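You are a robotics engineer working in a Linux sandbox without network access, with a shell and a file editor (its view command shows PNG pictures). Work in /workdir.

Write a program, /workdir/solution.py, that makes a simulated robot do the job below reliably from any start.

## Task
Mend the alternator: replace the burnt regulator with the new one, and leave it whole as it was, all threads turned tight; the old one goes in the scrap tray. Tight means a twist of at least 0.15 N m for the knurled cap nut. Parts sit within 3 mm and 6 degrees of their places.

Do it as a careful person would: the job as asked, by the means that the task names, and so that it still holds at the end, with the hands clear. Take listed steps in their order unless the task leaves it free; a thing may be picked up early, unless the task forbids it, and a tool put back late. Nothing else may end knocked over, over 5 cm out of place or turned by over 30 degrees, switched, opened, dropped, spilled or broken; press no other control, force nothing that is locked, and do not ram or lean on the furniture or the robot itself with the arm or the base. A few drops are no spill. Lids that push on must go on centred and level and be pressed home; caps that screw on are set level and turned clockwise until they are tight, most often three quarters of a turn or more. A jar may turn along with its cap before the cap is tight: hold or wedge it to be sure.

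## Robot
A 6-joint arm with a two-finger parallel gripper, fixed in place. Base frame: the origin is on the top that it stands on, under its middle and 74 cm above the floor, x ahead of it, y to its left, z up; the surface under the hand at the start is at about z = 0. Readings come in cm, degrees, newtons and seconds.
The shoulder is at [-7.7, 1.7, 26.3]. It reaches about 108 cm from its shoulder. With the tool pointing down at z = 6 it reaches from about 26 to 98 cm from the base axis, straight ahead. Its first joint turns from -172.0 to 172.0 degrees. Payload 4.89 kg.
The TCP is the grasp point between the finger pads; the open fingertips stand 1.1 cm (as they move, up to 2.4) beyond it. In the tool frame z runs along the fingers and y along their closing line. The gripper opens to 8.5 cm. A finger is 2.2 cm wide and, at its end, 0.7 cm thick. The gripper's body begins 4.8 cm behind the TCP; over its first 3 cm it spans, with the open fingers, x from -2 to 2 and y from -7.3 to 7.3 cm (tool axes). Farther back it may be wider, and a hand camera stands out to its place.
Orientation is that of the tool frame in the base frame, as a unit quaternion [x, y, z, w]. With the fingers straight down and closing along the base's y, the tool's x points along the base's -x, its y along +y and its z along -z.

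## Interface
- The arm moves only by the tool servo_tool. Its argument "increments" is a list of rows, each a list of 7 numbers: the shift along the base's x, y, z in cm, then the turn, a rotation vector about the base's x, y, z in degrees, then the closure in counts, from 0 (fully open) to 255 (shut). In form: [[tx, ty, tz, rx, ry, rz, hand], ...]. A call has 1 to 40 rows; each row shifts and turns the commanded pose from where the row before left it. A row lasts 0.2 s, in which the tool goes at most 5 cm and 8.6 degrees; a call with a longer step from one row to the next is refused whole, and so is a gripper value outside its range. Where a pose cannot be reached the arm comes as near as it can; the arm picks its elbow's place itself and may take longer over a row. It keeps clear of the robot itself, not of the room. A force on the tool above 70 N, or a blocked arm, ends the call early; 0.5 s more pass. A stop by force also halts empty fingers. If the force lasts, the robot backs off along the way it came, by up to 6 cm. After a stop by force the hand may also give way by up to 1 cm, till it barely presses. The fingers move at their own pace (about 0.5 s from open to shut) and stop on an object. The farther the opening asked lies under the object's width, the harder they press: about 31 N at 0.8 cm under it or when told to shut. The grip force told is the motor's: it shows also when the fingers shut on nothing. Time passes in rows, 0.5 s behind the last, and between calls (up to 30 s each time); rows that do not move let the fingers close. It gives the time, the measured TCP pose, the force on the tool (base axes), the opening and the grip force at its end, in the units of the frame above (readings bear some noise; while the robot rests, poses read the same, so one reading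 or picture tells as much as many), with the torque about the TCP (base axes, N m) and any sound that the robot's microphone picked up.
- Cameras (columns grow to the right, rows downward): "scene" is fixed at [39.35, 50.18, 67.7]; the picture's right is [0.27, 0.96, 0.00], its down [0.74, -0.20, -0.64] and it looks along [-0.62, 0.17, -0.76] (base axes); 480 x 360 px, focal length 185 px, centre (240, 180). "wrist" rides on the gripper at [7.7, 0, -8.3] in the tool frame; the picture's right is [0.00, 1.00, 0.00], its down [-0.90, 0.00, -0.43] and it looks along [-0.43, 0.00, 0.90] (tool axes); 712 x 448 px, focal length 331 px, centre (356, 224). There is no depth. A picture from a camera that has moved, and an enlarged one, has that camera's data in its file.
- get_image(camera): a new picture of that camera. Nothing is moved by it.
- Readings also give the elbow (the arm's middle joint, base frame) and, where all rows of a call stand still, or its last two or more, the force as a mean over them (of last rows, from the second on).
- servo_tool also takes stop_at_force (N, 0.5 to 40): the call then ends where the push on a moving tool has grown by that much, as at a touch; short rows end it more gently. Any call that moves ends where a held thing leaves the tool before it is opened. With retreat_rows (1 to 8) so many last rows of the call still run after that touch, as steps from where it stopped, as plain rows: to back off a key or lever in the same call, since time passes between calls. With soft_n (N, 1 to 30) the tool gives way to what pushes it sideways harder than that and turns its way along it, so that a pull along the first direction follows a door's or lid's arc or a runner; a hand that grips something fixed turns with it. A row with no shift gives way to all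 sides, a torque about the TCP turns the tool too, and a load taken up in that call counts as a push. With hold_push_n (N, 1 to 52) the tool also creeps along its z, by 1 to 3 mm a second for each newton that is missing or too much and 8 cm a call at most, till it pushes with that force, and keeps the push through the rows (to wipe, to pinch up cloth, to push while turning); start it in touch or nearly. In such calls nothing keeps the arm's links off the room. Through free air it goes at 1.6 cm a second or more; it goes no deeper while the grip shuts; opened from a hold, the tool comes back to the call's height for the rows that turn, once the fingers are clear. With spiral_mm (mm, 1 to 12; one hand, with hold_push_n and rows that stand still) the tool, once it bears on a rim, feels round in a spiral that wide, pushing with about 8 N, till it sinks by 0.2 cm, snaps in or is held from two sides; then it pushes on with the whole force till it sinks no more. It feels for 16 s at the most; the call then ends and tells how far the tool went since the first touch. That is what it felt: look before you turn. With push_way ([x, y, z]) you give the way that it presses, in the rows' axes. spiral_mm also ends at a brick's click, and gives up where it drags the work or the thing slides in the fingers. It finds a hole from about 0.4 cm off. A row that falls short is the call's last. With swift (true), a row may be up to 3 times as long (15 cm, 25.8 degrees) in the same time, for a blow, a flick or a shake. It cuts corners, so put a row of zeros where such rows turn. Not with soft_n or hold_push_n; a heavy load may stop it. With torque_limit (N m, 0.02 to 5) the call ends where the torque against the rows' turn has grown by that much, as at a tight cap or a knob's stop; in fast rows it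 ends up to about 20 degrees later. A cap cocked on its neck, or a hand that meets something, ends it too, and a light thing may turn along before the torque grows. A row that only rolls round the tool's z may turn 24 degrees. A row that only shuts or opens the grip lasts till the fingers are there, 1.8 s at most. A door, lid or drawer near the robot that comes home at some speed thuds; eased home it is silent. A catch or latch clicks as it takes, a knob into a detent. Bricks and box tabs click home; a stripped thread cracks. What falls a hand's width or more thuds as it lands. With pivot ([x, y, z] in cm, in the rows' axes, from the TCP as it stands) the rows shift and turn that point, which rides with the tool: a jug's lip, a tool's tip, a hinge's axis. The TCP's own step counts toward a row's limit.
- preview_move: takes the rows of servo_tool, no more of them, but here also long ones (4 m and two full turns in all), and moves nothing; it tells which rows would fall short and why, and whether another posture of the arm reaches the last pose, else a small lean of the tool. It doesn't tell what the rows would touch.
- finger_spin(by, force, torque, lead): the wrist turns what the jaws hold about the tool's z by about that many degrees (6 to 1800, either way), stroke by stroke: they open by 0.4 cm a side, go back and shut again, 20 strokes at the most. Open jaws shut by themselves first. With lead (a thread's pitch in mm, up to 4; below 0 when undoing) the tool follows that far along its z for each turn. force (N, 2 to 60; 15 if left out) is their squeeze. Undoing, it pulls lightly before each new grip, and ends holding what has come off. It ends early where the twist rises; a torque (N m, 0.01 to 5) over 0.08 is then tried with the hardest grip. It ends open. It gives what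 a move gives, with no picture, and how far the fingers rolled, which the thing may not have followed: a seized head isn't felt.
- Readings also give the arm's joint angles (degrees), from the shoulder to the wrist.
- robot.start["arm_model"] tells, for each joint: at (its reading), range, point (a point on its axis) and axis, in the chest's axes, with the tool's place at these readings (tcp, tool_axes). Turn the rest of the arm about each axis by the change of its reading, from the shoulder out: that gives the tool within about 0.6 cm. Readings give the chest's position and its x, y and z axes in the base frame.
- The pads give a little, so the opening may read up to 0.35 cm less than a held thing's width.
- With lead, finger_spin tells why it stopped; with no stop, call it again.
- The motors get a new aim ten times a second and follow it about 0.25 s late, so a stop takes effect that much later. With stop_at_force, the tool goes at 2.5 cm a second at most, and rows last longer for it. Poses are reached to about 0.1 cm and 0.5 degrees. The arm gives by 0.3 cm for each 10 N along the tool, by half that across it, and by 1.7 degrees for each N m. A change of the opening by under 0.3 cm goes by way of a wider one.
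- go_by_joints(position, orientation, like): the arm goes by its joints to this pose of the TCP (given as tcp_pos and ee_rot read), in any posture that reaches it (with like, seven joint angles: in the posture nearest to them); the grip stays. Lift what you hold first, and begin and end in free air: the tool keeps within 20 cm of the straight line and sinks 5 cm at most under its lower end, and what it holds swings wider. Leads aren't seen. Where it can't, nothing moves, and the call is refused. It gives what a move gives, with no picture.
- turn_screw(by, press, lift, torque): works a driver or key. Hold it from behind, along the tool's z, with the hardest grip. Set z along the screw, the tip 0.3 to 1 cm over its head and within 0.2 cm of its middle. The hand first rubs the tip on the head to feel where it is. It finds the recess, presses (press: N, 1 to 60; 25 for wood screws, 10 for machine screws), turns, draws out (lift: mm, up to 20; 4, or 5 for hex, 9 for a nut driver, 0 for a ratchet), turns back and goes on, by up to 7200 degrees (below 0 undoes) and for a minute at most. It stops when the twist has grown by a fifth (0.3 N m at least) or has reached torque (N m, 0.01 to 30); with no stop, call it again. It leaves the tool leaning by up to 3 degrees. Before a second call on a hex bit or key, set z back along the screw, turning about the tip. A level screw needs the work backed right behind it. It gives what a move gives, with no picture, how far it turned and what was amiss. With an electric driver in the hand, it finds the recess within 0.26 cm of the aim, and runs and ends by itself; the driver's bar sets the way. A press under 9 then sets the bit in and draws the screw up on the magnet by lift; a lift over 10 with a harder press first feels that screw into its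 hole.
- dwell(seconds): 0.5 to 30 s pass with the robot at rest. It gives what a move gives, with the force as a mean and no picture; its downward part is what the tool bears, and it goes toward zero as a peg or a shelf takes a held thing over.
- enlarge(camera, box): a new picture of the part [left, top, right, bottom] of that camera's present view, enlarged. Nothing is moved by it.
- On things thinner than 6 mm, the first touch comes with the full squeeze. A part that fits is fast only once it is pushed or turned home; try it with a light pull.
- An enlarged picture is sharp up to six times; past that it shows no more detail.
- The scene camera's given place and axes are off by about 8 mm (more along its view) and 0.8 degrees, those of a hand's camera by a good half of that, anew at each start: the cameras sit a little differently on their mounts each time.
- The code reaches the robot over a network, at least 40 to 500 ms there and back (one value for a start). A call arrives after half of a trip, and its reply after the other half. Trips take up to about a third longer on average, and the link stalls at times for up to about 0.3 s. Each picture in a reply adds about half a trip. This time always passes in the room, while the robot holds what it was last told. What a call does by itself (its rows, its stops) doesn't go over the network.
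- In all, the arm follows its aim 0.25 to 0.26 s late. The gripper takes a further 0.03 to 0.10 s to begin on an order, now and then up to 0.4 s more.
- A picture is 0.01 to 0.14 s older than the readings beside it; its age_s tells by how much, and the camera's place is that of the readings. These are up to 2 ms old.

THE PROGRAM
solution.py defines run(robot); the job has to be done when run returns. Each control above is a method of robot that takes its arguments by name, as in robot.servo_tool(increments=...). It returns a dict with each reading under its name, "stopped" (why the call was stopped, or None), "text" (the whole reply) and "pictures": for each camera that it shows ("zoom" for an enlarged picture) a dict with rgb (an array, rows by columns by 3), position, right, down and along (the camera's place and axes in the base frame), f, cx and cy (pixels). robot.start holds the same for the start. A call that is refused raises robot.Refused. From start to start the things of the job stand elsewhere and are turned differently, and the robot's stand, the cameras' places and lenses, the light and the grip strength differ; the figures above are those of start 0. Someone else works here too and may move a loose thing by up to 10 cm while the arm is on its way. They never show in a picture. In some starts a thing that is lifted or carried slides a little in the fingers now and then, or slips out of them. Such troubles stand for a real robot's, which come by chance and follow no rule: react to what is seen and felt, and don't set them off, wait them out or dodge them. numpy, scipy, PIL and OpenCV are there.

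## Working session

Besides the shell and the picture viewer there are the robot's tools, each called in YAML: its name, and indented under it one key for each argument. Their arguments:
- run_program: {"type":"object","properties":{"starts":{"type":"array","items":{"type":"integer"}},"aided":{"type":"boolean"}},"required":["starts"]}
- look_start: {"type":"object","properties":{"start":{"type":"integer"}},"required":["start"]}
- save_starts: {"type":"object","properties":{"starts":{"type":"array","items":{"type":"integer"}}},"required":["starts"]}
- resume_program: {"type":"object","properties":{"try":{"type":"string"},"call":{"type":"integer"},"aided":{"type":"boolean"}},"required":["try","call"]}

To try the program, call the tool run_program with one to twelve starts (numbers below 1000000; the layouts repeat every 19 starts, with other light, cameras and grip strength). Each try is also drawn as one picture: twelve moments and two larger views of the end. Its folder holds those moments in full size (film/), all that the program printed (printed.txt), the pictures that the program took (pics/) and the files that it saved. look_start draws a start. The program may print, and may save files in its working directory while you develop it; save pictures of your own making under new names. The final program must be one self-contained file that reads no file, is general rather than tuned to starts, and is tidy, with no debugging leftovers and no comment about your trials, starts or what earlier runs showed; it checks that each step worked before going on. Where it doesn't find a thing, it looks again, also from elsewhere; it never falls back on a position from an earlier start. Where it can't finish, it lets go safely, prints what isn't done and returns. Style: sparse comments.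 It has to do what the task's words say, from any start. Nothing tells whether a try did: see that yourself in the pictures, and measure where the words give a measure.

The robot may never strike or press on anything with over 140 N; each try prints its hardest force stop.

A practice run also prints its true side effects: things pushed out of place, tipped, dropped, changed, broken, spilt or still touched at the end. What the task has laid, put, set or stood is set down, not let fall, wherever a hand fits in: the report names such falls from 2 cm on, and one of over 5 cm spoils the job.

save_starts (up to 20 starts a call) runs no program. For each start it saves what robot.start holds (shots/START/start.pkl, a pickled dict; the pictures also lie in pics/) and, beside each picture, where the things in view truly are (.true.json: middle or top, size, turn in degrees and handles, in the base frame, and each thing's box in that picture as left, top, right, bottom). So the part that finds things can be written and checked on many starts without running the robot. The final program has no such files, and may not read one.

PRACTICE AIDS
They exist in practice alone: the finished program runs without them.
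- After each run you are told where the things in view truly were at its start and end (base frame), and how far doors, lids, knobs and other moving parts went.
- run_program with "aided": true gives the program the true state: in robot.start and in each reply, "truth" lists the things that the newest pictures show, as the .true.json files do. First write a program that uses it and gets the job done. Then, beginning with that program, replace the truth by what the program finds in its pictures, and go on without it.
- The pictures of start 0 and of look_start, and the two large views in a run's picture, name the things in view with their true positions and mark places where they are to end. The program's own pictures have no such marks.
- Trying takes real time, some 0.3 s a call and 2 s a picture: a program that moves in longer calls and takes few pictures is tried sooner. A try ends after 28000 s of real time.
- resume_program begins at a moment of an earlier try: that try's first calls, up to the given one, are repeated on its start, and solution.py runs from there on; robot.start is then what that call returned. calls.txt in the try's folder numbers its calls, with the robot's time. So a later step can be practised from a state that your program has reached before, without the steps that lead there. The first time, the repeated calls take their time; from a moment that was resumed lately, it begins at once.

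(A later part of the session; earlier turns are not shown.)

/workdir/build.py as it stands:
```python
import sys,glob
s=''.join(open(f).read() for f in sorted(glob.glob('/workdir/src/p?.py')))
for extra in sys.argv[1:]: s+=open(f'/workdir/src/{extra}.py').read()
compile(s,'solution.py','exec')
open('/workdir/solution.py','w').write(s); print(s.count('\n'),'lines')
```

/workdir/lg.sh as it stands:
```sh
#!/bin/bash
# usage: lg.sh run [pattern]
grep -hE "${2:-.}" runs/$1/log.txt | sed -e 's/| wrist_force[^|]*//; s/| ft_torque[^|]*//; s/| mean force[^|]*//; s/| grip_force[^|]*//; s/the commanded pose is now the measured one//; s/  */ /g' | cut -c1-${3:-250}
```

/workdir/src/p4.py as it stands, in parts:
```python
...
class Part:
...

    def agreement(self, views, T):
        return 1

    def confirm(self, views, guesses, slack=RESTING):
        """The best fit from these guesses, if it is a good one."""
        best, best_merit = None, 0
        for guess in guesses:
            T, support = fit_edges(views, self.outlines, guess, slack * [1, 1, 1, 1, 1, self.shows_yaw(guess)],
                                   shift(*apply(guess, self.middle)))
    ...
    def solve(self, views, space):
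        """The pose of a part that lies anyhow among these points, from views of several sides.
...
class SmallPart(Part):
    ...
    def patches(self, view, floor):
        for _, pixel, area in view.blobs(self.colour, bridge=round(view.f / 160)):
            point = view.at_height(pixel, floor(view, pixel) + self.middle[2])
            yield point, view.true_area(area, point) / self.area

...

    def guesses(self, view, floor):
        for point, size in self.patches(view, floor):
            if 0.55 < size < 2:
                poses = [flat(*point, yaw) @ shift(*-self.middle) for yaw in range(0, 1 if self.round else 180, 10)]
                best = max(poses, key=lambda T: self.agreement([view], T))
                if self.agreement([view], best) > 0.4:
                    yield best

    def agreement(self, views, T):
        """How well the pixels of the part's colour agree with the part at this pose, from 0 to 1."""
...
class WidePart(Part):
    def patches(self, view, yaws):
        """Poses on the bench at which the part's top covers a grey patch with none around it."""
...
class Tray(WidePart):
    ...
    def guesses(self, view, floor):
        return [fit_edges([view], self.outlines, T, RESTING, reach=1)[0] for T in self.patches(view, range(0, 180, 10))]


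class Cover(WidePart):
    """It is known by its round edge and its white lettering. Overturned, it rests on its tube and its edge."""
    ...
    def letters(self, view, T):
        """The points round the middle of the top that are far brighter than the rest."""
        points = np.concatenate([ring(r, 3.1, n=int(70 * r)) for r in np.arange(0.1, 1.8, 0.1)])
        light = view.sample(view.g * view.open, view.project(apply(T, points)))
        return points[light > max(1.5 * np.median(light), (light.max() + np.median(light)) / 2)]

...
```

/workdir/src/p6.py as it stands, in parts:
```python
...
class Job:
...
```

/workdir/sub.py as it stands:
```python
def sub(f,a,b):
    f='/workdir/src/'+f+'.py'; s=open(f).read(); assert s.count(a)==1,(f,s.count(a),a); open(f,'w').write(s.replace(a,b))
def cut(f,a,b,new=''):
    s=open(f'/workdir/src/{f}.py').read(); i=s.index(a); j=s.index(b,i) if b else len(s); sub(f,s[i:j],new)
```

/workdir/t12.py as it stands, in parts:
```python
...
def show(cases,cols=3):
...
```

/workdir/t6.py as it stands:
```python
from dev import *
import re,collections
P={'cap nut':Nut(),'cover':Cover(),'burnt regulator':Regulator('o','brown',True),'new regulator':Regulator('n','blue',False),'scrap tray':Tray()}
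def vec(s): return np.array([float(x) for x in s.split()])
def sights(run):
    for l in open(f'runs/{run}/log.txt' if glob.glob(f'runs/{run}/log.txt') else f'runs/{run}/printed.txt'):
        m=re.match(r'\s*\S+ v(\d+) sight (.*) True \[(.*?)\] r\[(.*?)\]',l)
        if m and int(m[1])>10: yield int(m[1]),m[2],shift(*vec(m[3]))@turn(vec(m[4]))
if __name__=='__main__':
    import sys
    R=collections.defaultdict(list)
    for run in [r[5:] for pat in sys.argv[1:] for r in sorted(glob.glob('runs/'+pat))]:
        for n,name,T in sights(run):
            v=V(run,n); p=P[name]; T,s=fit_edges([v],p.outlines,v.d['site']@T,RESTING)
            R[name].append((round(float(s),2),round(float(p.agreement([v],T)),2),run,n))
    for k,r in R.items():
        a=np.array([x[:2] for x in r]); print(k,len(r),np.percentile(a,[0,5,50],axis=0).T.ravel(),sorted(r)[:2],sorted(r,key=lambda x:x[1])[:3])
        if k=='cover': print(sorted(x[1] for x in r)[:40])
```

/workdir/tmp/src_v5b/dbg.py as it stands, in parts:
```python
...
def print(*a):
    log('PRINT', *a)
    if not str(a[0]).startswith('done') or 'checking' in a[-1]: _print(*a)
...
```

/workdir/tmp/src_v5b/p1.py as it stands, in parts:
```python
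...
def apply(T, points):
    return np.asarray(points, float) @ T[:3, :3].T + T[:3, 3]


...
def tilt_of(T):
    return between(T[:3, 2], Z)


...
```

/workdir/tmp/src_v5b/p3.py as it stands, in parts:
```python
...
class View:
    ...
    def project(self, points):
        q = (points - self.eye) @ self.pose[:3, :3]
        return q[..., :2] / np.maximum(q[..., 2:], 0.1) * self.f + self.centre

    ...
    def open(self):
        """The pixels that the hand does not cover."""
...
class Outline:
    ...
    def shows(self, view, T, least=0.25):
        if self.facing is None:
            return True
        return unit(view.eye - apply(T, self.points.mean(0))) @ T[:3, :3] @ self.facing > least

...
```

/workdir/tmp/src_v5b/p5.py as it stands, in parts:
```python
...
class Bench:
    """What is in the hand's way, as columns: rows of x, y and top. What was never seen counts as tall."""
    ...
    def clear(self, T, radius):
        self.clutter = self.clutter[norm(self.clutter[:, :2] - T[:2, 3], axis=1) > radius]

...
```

```bash
cd /workdir && cat > mkresume.py <<'E'
import pickle,sys,base64,zlib
exec(''.join(open(f'/workdir/src/p{i}.py').read() for i in range(1,7)))
run_,vn,step,dist=f'runs/{sys.argv[1]}',int(sys.argv[2]),int(sys.argv[3]),int(sys.argv[4])
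def load(n): return pickle.load(open(f'{run_}/v{n:03d}.pkl','rb'))
d=load(vn); mount=inv(d['tool'])@d['pose']; site=d['site']
first=[n for n in range(1,16) if load(n)['site'] is None][-8:-4]
views=[]
for n in first:
    e=load(n); p=dict(e['pic']); p['rgb']=cv2.imdecode(p['rgb'],1)
    views.append(View(p,e['tool']@mount,e['gains'],e['tool'],e['opening']))
b=Bench(site,views,[])
st=dict(site=site,mount=mount,gains=d['gains'],poses=d['poses'],clutter=b.clutter.astype(np.float16),edges=b.edges)
blob=base64.b64encode(zlib.compress(pickle.dumps({k:np.array(v).tolist() for k,v in st.items()})))
open('src/x7.py','w').write(f'''

import base64, zlib
_steps = Job.steps
def _resumed(j):
    st = {{k: np.array(v) for k, v in pickle.loads(zlib.decompress(base64.b64decode({blob!r}))).items()}}
    j.site = st['site']; j.eyes.mount = st['mount']; j.eyes.gains['wrist'] = st['gains'].astype(np.float32)
    j.bench = Bench(j.site, [], j.parts); j.bench.clutter = st['clutter']; j.bench.edges = st['edges']
    for p, T in zip(j.parts, st['poses']): p.pose = T
    for p in (j.new, j.tray): j.bench.clear(p.pose, p.radius + 2)
    j.disturbed.add(j.parts[{dist}]); j.arm.opening_asked = j.arm.opening
    return _steps(j)[{step}:{sys.argv[5]}]
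Job.steps = _resumed
_run3 = run
def run(robot):
    for k in ('wrist', 'scene'):
        robot.start.setdefault('pictures', {{}})[k] = robot.get_image(camera=k)['pictures'][k]
    _run3(robot)
''')
E
python3 mkresume.py 027_start1018 45 2 2 3 && python3 build.py dbg x7
```

```text
1699 lines
```

resume_program:
  try: "027_start1018"
  call: 230
  aided: true

```text
start 1018: the program ran to its end; ended at 1228 s after 321 calls; force stops 0; side effects: none; picture: runs/029_start1018/film.png
truly, at the start (base frame, cm): regulator middle [53.2, -21.5, 1.1], turned -81.0 degrees; alternator cover middle [37.0, -21.5, 13.7], turned 0.0 degrees; knurled cap nut middle [32.8, -21.5, 14.9], turned 0.0 degrees; knurled cap nut middle [41.2, -21.5, 14.9], turned 0.0 degrees; alt scrap top [68.1, -20.3, 0.4], turned -17.0 degrees; leaflet middle [65.5, 4.9, 13.3], turned -8.0 degrees
truly, at the end (base frame, cm): regulator middle [53.2, -21.5, 1.1], turned -81.0 degrees; alternator cover middle [30.2, -20.8, 10.5], turned -95.0 degrees; knurled cap nut middle [34.3, -37.3, 0.8], turned -113.0 degrees; knurled cap nut middle [50.8, -33.1, 0.8], turned 164.0 degrees; burnt regulator middle [37.0, -24.1, 12.1], turned 0.0 degrees; alt scrap top [68.1, -20.3, 0.4], turned -17.0 degrees
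the arm has no way to where the cover is or goes; looking again
the arm has no way to where the cover is or goes; looking again
the arm has no way to where the cover is or goes; looking again
the arm has no way to where the cover is or goes; looking again
the arm has no way to where the cover is or goes; looking again
the arm has no way to where the cover is or goes; looking again
the arm has no way to where the cover is or goes; looking again
the arm has no way to where the cover is or goes; looking again
the arm has no way to where the cover is or goes; looking again
the arm has no way to where the cover is or goes; looking again
the arm has no way to where the cover is or goes; looking again
the arm has no way to where the cover is or goes; looking again
the arm has no way to where the cover is or goes; looking again
the arm has no way to where the cover is or goes; looking again
the arm has no way to where the cover is or goes; looking again
the arm has no way to where the cover is or goes; looking again
stopped: the cover could not be brought to its place
not done: taking off the cover
```

```bash
cd /workdir && ./lg.sh 029_start1018 'examine|preview|pinch' 260 | head -8; python3 - <<'E'
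import pickle,glob,cv2,numpy as np
ims=[]
for n in (6,7,8,9,10,11):
    d=pickle.load(open(f'/workdir/runs/029_start1018/v{n:03d}.pkl','rb'))
    ims.append(cv2.resize(cv2.imdecode(d['pic']['rgb'],1)[...,::-1],(445,280)))
cv2.imwrite('/workdir/tmp/a.png',np.vstack([np.hstack(ims[:3]),np.hstack(ims[3:])]))
E
```

```text
 676.3 v6 examine cover [-2.5 -5.2 12.6] False [-2.48 -5.2 11. ] r[ 0. 0. -0.1] c [-2.48 -5.2 12.55] [0.18, 0.19, 0.25, 0.23, 0.23, 0.29, 0.31, 0.31] T[-6.77 0.73 10.5 ] y-95 t60
 700.5 v9 examine cover [-8.1 4. 1.6] False [-2.48 -5.2 11. ] r[ 0. 0. -0.1] c [-2.48 -5.2 12.55] [0.14, 0.19, 0.2, 0.2, 0.16, 0.39, 0.38, 0.38] T[-6.77 0.73 10.5 ] y-95 t60
 720.0 v12 examine cover [-4.2 0. 11.1] True [-7.14 0.7 10.72] r[-87.7 92.7 -52.3] c [-5.79 0.67 9.96] [0.15, 0.78, 0.72, 0.63, 0.69, 0.71, 0.57, 0.71] T[-6.77 0.73 10.5 ] y-95 t60
 753.1 v16 examine cover [-5.8 0.7 10. ] True [-7.09 0.7 10.69] r[-86. 94.9 -50.5] c [-5.75 0.67 9.91] [0.73, 0.78, 0.73, 0.62, 0.71, 0.7, 0.43, 0.56] T[-6.77 0.73 10.5 ] y-95 t60
 785.6 v20 examine cover [-5.8 0.7 9.9] True [-7.1 0.68 10.69] r[-86.6 94.4 -50.6] c [-5.76 0.65 9.9 ] [0.74, 0.75, 0.73, 0.58, 0.71, 0.57, 0.7, 0.71] T[-6.77 0.73 10.5 ] y-95 t60
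 818.5 v24 examine cover [-5.8 0.7 9.9] True [-7.09 0.69 10.67] r[-86.2 94.7 -50.4] c [-5.75 0.66 9.88] [0.71, 0.74, 0.71, 0.72, 0.69, 0.54, 0.69, 0.69] T[-6.77 0.73 10.5 ] y-95 t60
 851.7 v28 examine cover [-5.7 0.7 9.9] True [-7.1 0.68 10.7 ] r[-86.8 94.6 -50.7] c [-5.76 0.65 9.91] [0.71, 0.71, 0.7, 0.69, 0.7, 0.7, 0.38, 0.7] T[-6.77 0.73 10.5 ] y-95 t60
 885.0 v32 examine cover [-5.7 0.7 9.9] True [-7.09 0.69 10.7 ] r[-86.1 94.8 -50.6] c [-5.75 0.66 9.92] [0.75, 0.78, 0.73, 0.63, 0.71, 0.62, 0.72, 0.72] T[-6.77 0.73 10.5 ] y-95 t60
```

View /workdir/tmp/a.png

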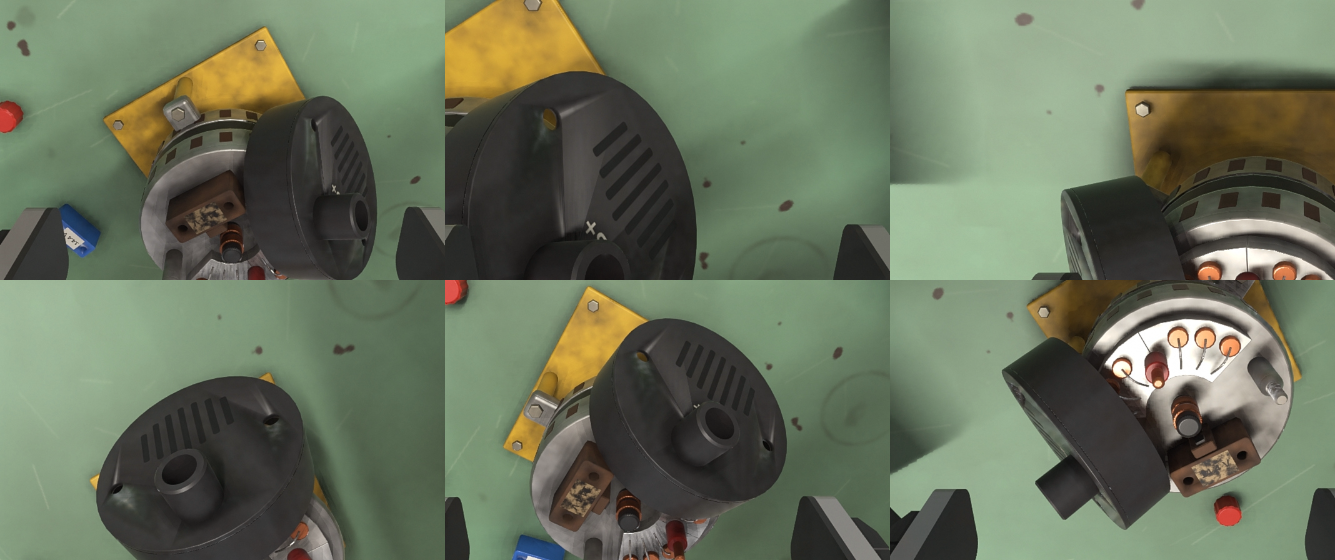

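```bash
cd /workdir && cat t15.py; cat > t18.py <<'E'
import pickle,sys
exec(''.join(open(f'/workdir/src/p{i}.py').read() for i in range(1,7)))
np.set_printoptions(precision=2,suppress=True,linewidth=200)
run_='runs/029_start1018'
def view(n):
    e=pickle.load(open(f'{run_}/v{n:03d}.pkl','rb')); p=dict(e['pic']); p['rgb']=cv2.imdecode(p['rgb'],1)
    return View(p,e['pose'],e['gains'],e['tool'],e['opening']),e,p['rgb']
rows=[]
for ns in ((10,11,12),(14,15,16)):
    vs=[view(n) for n in ns]; views=[v[0] for v in vs]; site=vs[0][1]['site']
    c=Cover(); c.pose=vs[0][1]['poses'][2]
    point=apply(site,[-4.2,0,11.1]); space=point + np.mgrid[-6:6:0.2, -6:6:0.2, -3:6:0.2].reshape(3, -1).T
    fits=[]
    _f=fit_edges
    def fit_edges(*a,**k):
        r=_f(*a,**k); fits.append(r); return r
    T=c.solve(views,space)
    fit_edges=_f
    for U,s in fits: print('tilt %.0f'%tilt_of(U), apply(inv(site)@U,c.middle), 'tube',apply(inv(site)@U,[0,3.1,5.3]), 'sup %.2f agr %.2f'%(s,c.agreement(views,U)), [len(c.letters(v,U)) for v in views])
    ims=[]
    for v,e,rgb in vs:
        im=np.ascontiguousarray(rgb[...,::-1])
        for U,col in ((max([f for f in fits if tilt_of(f[0])<90],key=lambda f:f[1])[0],(0,255,0)),):
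            for o in c.outlines: cv2.polylines(im,[cv2.convexHull(v.project(apply(U,o.points)).astype(np.int32))],True,col,1)
        ims.append(cv2.resize(im,(534,336)))
    rows.append(np.hstack(ims)); print()
cv2.imwrite('tmp/a.png',np.vstack(rows))
E
python3 t18.py
```

```text
from t6 import *
import sys
def space(point): return point + np.mgrid[-6:6:0.2, -6:6:0.2, -3:6:0.2].reshape(3, -1).T
OFF={'cover':(0,0,2.65),'cap nut':(0,0,.8)}
def cases(pat,which):
  for run in [r[5:] for r in sorted(glob.glob('runs/'+pat))]:
    seen=set(); prev=0
    for l in open(f'runs/{run}/log.txt'):
      m=re.match(r'\s*\S+ v(\d+) examine (.*?) \[(.*?)\] (True|False).*T\[(.*)\] y(\S+) t(\S+)',l)
      if m and re.search(which,m[2]) and int(m[1])-prev>=3 and norm(vec(m[3])-vec(m[5]))<8:
        key=(tuple((vec(m[5])/3).round()),m[7],m[6])
        if key not in seen: seen.add(key); yield run,m
      k=re.match(r'\s*\S+ v(\d+)',l)
      if k: prev=int(k[1])
if __name__=='__main__':
  for run,m in cases(*sys.argv[1:3]):
        n=int(m[1]); vs=[V(run,k) for k in (n-2,n-1,n)]; s=vs[0].d['site']; p=P[m[2]]; p.pose=np.eye(4); pt=apply(s,vec(m[3]))
        if pt[2]<5:
            for v in vs:
                v.hide(apply(s,np.r_[ring(5.6,5),ring(5.6,14.1 if 'nut' in m[2] else 11)]))
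                for lug in LUGS: v.hide(apply(s,np.r_[lug,lug-Z]))
        t=time.time(); T=p.solve(vs,space(pt))
        print(run,n,m[2],m[4],None if T is None else 'err %.1f y%d t%d ag %.2f'%(norm(apply(inv(s)@T,OFF.get(m[2],(0,.3,1.1)))-vec(m[5])),bearing((inv(s)@T)[:,0]),round(tilt_of(T)),p.agreement(vs,T)),'| true y',m[6],'t',m[7],round(time.time()-t,1),flush=True)
tilt 6 [-2.57 -5.07 12.64] tube [-2.97 -2.41 16.69] sup 0.16 agr 0.00 [5, 0, 40]
tilt 60 [-5.83  0.68  9.95] tube [-7.58  0.32 14.47] sup 0.78 agr 0.50 [3, 1, 0]
tilt 121 [-5.72  0.68  9.87] tube [-4.07  0.79  5.3 ] sup 0.72 agr 0.75 [21, 0, 0]
tilt 60 [-5.83  0.68  9.94] tube [-7.63 -0.1  14.4 ] sup 0.61 agr 0.57 [4, 1, 0]
tilt 121 [-5.72  0.68  9.87] tube [-4.    1.49  5.39] sup 0.70 agr 0.75 [21, 0, 0]
tilt 119 [-5.79  0.67  9.95] tube [-3.56  2.8   6.18] sup 0.72 agr 0.75 [23, 0, 0]
tilt 60 [-5.83  0.68  9.93] tube [-8.04 -1.44 13.71] sup 0.57 agr 0.50 [3, 0, 0]
tilt 119 [-5.79  0.67  9.96] tube [-3.32  3.19  6.61] sup 0.72 agr 0.75 [23, 0, 0]
tilt 60 [-5.83  0.68  9.94] tube [-8.34 -1.91 13.21] sup 0.56 agr 0.50 [3, 1, 0]

tilt 120 [-5.75  0.67  9.91] tube [-4.07  0.86  5.34] sup 0.72 agr 0.75 [38, 0, 0]
tilt 60 [-5.84  0.67  9.93] tube [-7.58  0.31 14.46] sup 0.78 agr 0.00 [0, 149, 0]
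tilt 120 [-5.75  0.67  9.91] tube [-4.07  0.87  5.34] sup 0.72 agr 0.75 [38, 0, 0]
tilt 60 [-5.84  0.67  9.93] tube [-7.55  0.72 14.48] sup 0.63 agr 0.00 [0, 154, 0]
tilt 120 [-5.75  0.66  9.9 ] tube [-4.06 -0.04  5.39] sup 0.70 agr 0.75 [40, 0, 0]
tilt 60 [-5.81  0.67  9.9 ] tube [-7.55 -0.11 14.37] sup 0.63 agr 0.00 [0, 103, 0]
tilt 120 [-5.75  0.66  9.91] tube [-3.88  2.03  5.63] sup 0.71 agr 0.75 [41, 0, 0]
tilt 121 [-5.73  0.66  9.89] tube [-3.64  2.69  5.98] sup 0.70 agr 0.75 [39, 0, 0]
tilt 57 [-5.66  0.67  9.76] tube [-7.63 -1.46 13.66] sup 0.43 agr 0.00 [0, 33, 0]
```

View /workdir/tmp/a.png

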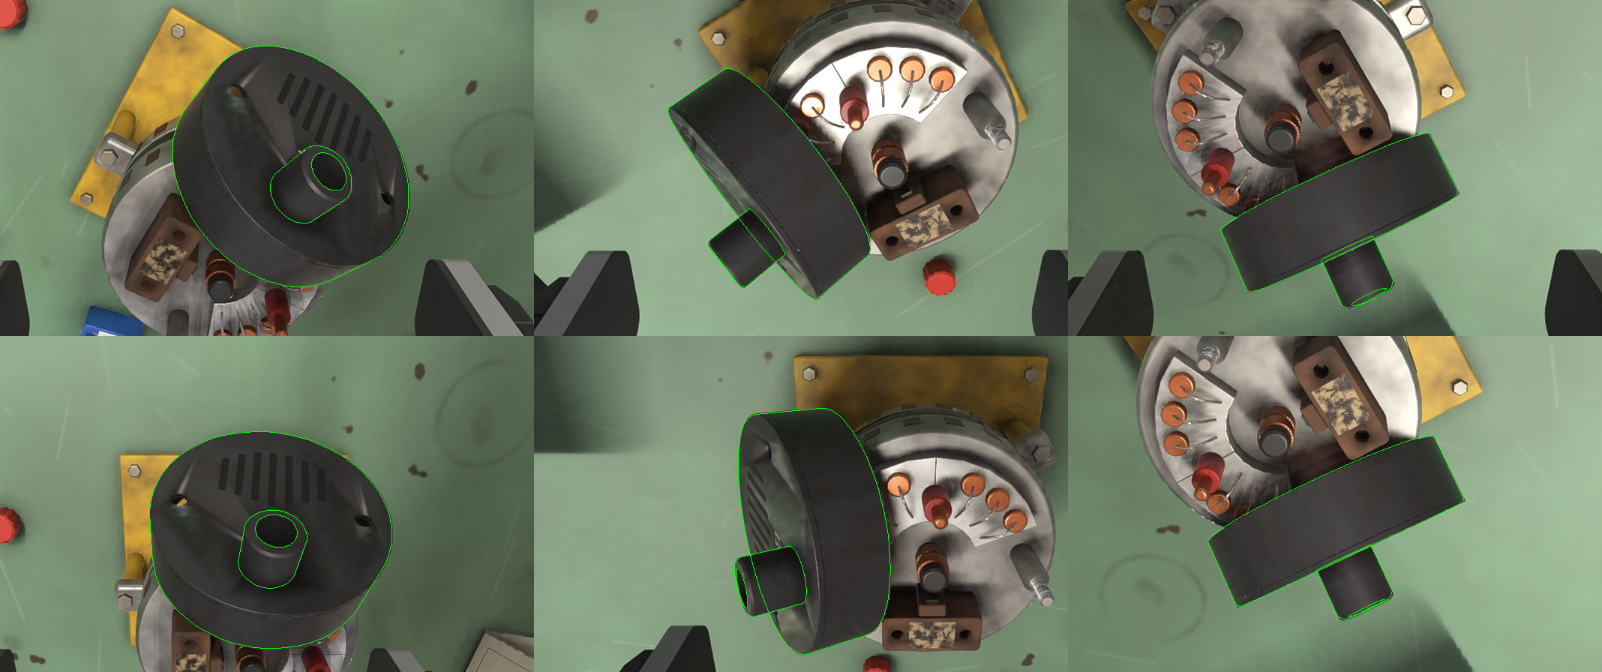

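```bash
cd /workdir && (python3 t15.py '02[1247]_*' cover > tmp/before.txt 2>&1 &) ; sleep 3; cat > e3.py <<'E'
from sub import *
cut('p4','''    def agreement(self, views, T):
        views = [view for view in views if self.outlines[2]''','''    def guesses(self, view, floor):
        for T in self.patches(view, [0])''','''    def agreement(self, views, T):
        """How well the lettering lies where it should. On a cover that is tipped up it need not show."""
        letters = np.reshape([point for view in views if self.outlines[2].shows(view, T)
                              for point in self.letters(view, T)], (-1, 3))
        tipped = tilt_of(T) > 40 and apply(T, self.hull)[:, 2].min() > -1.2
        return max((abs(letters - self.lettering) < (0.9, 0.5, 1)).all(1).sum() / (len(letters) + 3), 0.75 * tipped)

''')
E
python3 e3.py; python3 t15.py '02[1247]_*' cover > tmp/after.txt 2>&1; sleep 5; paste -d'\n' tmp/before.txt tmp/after.txt | awk '{ $NF=""; print }' | uniq -c | cut -c1-120;  python3 build.py dbg x7
```

```text
      2 Traceback (most recent call 
      2 File "/workdir/t15.py", line 16, in 
      2 for run,m in 
      2 
      2 File "/workdir/t15.py", line 8, in 
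      2 for l in 
      2 
      2 FileNotFoundError: [Errno 2] No such file or directory: 
1699 lines
```

resume_program:
  try: "027_start1018"
  call: 230
  aided: true

```text
start 1018: the program ran to its end; ended at 764 s after 69 calls; force stops 0; side effects: none; picture: runs/030_start1018/film.png
truly, at the start (base frame, cm): regulator middle [53.2, -21.5, 1.1], turned -81.0 degrees; alternator cover middle [37.0, -21.5, 13.7], turned 0.0 degrees; knurled cap nut middle [32.8, -21.5, 14.9], turned 0.0 degrees; knurled cap nut middle [41.2, -21.5, 14.9], turned 0.0 degrees; alt scrap top [68.1, -20.3, 0.4], turned -17.0 degrees; leaflet middle [65.5, 4.9, 13.3], turned -8.0 degrees
truly, at the end (base frame, cm): regulator middle [53.2, -21.5, 1.1], turned -81.0 degrees; alternator cover middle [24.1, -44.1, 2.7], turned -30.0 degrees; knurled cap nut middle [34.3, -37.3, 0.8], turned -113.0 degrees; burnt regulator middle [37.0, -24.1, 12.1], turned 0.0 degrees; alt scrap top [68.1, -20.3, 0.4], turned -17.0 degrees
```

```bash
cd /workdir && ./lg.sh 030_start1018 'examine|pinch|hold|lower|PRINT' 200; sed -i "s#sorted(glob.glob('runs/'+pat))\]#sorted(glob.glob('runs/'+pat)) if glob.glob(r+'/log.txt')]#" t15.py; timeout 550 python3 t15.py '02[1247]_*' cover
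```

```text
 676.5 v6 examine cover [-2.5 -5.2 12.6] False [-2.48 -5.2 11. ] r[ 0. 0. -0.1] c [-2.48 -5.2 12.55] [0.21, 0.23, 0.25, 0.29, 0.27, 0.23, 0.28, 0.26] T[-6.77 0.73 10.5 ] y-95 t60
 699.6 v9 examine cover [-8.1 4. 1.6] False [-2.48 -5.2 11. ] r[ 0. 0. -0.1] c [-2.48 -5.2 12.55] [0.14, 0.41, 0.41, 0.19, 0.16, 0.21, 0.17, 0.21] T[-6.77 0.73 10.5 ] y-95 t60
 719.7 v12 examine cover [-4.2 0. 11.1] True [-4.5 0.64 9.17] r[ 50.4 -45.3 -88.4] c [-5.85 0.67 9.94] [0.17, 0.75, 0.69, 0.75, 0.71, 0.71, 0.56, 0.72] T[-6.77 0.73 10.5 ] y-95 t60
 719.7 pinch flaw 2.2 up [0. 0. 1.] lean 36
 735.6 v14 hold cover [-0.02 0.01 -0.04] r[-0.1 0. 0.2] w 2.39 [0.88] at [-4.47 0.59 9.17] r[ 50.4 -45.2 -88.3] T[-6.77 0.63 10.5 ] y-95 t60
 747.7 v15 hold cover [-0.02 0.01 -0.04] r[-0.1 0. 0.3] w 2.39 [0.8, 0.78] at [-12.97 -22.48 3.56] r[ -0.1 -0.1 -30.1] T[-13.01 -22.45 6.2 ] y-30 t0
 753.7 lower left -0.04 off [ 0.08 -0.02 -0.03] r[-0.1 -0.2 0. ] F [0.3, -0.4, 0.6] touch True
 761.1 PRINT done: taking off the cover
022_start14 41 cover False err 0.0 y0 t0 ag 0.98 | true y 0 t 0 4.6
022_start14 78 cover False err 0.0 y89 t59 ag 0.88 | true y 90 t 60 4.4
022_start15 46 cover True err 0.0 y-10 t12 ag 0.98 | true y -11 t 11 4.3
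022_start15 121 cover False err 0.0 y-9 t163 ag 0.75 | true y 2 t 163 4.4
024_start0 41 cover True err 0.1 y-3 t163 ag 0.75 | true y 8 t 163 3.7
024_start0 81 cover True err 0.1 y-108 t0 ag 0.98 | true y -109 t 0 4.5
024_start0 87 cover True err 0.1 y-81 t0 ag 0.98 | true y -81 t 0 4.2
024_start1 34 cover True err 0.2 y141 t163 ag 0.75 | true y 90 t 161 4.2
024_start1 44 cover True err 0.0 y-73 t90 ag 0.90 | true y -74 t 90 4.2
024_start1 81 cover True err 0.0 y106 t163 ag 0.75 | true y 112 t 164 4.4
024_start1 98 cover True err 0.1 y109 t0 ag 0.97 | true y 111 t 0 4.3
024_start15 44 cover True err 0.0 y16 t163 ag 0.75 | true y 15 t 164 4.1
024_start15 72 cover True err 0.1 y-127 t163 ag 0.75 | true y -128 t 164 4.1
024_start15 83 cover True err 0.0 y-2 t90 ag 0.91 | true y -2 t 90 4.0
024_start15 91 cover True err 0.1 y147 t90 ag 0.89 | true y 148 t 90 4.2
024_start15 104 cover True err 0.1 y-103 t0 ag 0.98 | true y -103 t 0 4.5
024_start15 131 cover True err 0.1 y-66 t0 ag 0.98 | true y -66 t 0 4.9
024_start15 138 cover True err 0.0 y0 t0 ag 0.98 | true y 0 t 0 5.3
024_start2 27 cover True err 0.1 y26 t0 ag 0.97 | true y 27 t 0 4.7
024_start3 42 cover True err 0.0 y-29 t163 ag 0.75 | true y -30 t 164 4.8
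024_start3 73 cover True err 0.1 y149 t90 ag 0.93 | true y 150 t 90 4.1
024_start3 79 cover True err 0.1 y-172 t0 ag 0.98 | true y -172 t 0 3.9
024_start3 108 cover True err 0.1 y142 t0 ag 0.96 | true y 142 t 0 4.0
024_start3 128 cover True err 0.0 y67 t163 ag 0.75 | true y 67 t 164 4.0
024_start3 143 cover True err 0.1 y151 t90 ag 0.88 | true y 152 t 90 4.2
024_start3 161 cover True err 0.1 y-69 t0 ag 0.98 | true y -70 t 0 4.5
024_start5 33 cover True err 0.0 y-39 t163 ag 0.75 | true y -42 t 164 4.8
024_start5 58 cover True err 0.1 y162 t0 ag 0.98 | true y 163 t 0 4.3
024_start5 81 cover True err 0.1 y-97 t0 ag 0.98 | true y -98 t 0 4.5
024_start5 89 cover True err 0.1 y-20 t0 ag 0.98 | true y -20 t 0 4.7
024_start6 38 cover True None | true y -134 t 176 4.2
024_start6 46 cover True err 0.1 y-89 t90 ag 0.75 | true y -90 t 90 4.3
024_start6 63 cover True err 0.1 y-102 t0 ag 0.97 | true y -103 t 0 4.5
024_start6 90 cover True err 0.1 y-66 t0 ag 0.97 | true y -66 t 0 4.4
024_start6 107 cover True err 0.1 y108 t163 ag 0.75 | true y 118 t 164 4.6
024_start6 119 cover True err 0.1 y150 t163 ag 0.75 | true y 150 t 164 4.1
024_start7 50 cover True err 0.1 y77 t163 ag 0.75 | true y 79 t 164 4.3
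024_start7 58 cover True err 0.0 y78 t163 ag 0.75 | true y 75 t 164 4.6
024_start7 76 cover True err 0.0 y-149 t163 ag 0.75 | true y -150 t 164 4.0
024_start7 89 cover True err 0.1 y-63 t0 ag 0.97 | true y -63 t 0 4.3
024_start7 112 cover True err 0.1 y-43 t0 ag 0.98 | true y -44 t 0 4.4
024_start7 138 cover True err 0.0 y32 t163 ag 0.75 | true y 20 t 163 4.3
024_start7 151 cover True err 0.1 y9 t163 ag 0.75 | true y 9 t 164 4.4
024_start7 164 cover True err 0.1 y13 t163 ag 0.75 | true y 26 t 163 3.9
024_start7 172 cover False None | true y 18 t 164 3.9
027_start1000 49 cover True err 0.1 y5 t7 ag 0.98 | true y 6 t 7 3.9
027_start1000 126 cover True err 0.1 y113 t0 ag 0.97 | true y 112 t 0 4.2
027_start1001 55 cover True err 0.0 y16 t14 ag 0.97 | true y 17 t 14 4.5
027_start1001 101 cover True err 0.1 y20 t0 ag 0.97 | true y 22 t 4 4.4
027_start1002 61 cover True err 0.1 y-97 t0 ag 0.98 | true y -97 t 0 3.9
027_start1008 59 cover True err 0.1 y13 t0 ag 0.97 | true y 15 t 0 4.0
027_start1008 98 cover True err 0.1 y69 t0 ag 0.98 | true y 69 t 0 4.6
027_start1011 43 cover True err 0.1 y0 t0 ag 0.98 | true y 0 t 0 4.6
027_start1011 85 cover True err 0.0 y91 t163 ag 0.75 | true y 92 t 164 4.1
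027_start1011 101 cover False err 0.2 y-179 t158 ag 0.75 | true y -158 t 157 4.1
027_start1013 41 cover True err 0.1 y21 t0 ag 0.98 | true y 22 t 0 4.3
027_start1013 153 cover True err 0.1 y26 t0 ag 0.98 | true y 26 t 0 4.6
027_start1014 72 cover True err 0.1 y62 t0 ag 0.98 | true y 63 t 0 4.6
027_start1014 117 cover True err 0.1 y26 t0 ag 0.97 | true y 27 t 0 4.4
027_start1018 50 cover False None | true y -95 t 60 4.5
```

```bash
cd /workdir && cat t6.py | head -20; ./lg.sh 024_start6 'examine' 260 | head -3;  ./lg.sh 024_start7 'v172 examine' 260
```

```text
from dev import *
import re,collections
P={'cap nut':Nut(),'cover':Cover(),'burnt regulator':Regulator('o','brown',True),'new regulator':Regulator('n','blue',False),'scrap tray':Tray()}
def vec(s): return np.array([float(x) for x in s.split()])
def sights(run):
    for l in open(f'runs/{run}/log.txt' if glob.glob(f'runs/{run}/log.txt') else f'runs/{run}/printed.txt'):
        m=re.match(r'\s*\S+ v(\d+) sight (.*) True \[(.*?)\] r\[(.*?)\]',l)
        if m and int(m[1])>10: yield int(m[1]),m[2],shift(*vec(m[3]))@turn(vec(m[4]))
if __name__=='__main__':
    import sys
    R=collections.defaultdict(list)
    for run in [r[5:] for pat in sys.argv[1:] for r in sorted(glob.glob('runs/'+pat))]:
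        for n,name,T in sights(run):
            v=V(run,n); p=P[name]; T,s=fit_edges([v],p.outlines,v.d['site']@T,RESTING)
            R[name].append((round(float(s),2),round(float(p.agreement([v],T)),2),run,n))
    for k,r in R.items():
        a=np.array([x[:2] for x in r]); print(k,len(r),np.percentile(a,[0,5,50],axis=0).T.ravel(),sorted(r)[:2],sorted(r,key=lambda x:x[1])[:3])
        if k=='cover': print(sorted(x[1] for x in r)[:40])
 499.6 v29 examine cover [ 5. -3. 12.6] False [ 5. -2.97 11. ] r[0. 0. 0.9] c [ 5. -2.97 12.55] [0.27, 0.16, 0.2, 0.25, 0.23, 0.23, 0.2, 0.21] T[15.5 -1.53 3. ] y-134 t176
 522.6 v32 examine cover [17.1 6.9 1.6] False [ 5. -2.97 11. ] r[0. 0. 0.9] c [ 5. -2.97 12.55] [0.2, 0.22, 0.23, 0.19, 0.23, 0.23, 0.23, 0.18] T[15.5 -1.53 3. ] y-134 t176
 551.6 v38 examine cover [16. -1.5 1.6] True [15.6 -1.71 5.25] r[ 46.4 -172.8 -5.7] c [15.54 -1.62 3.7 ] [0.21, 0.47, 0.59, 0.49, 0.6, 0.48, 0.6, 0.4] T[15.5 -1.53 3. ] y-134 t176
1483.4 v172 examine cover [-10.9 23.6 1.6] False [-10.86 23.62 0. ] r[0. 0. 0.7] c [-10.86 23.62 1.55] [0.03, 0.45, 0.51, 0.41, 0.49, 0.36, 0.48, 0.41] T[-17.62 26.54 2. ] y18 t164
```

```bash
cd /workdir && cp -r src tmp/src_v6 && python3 build.py dbg x3
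```

```text
1710 lines
```

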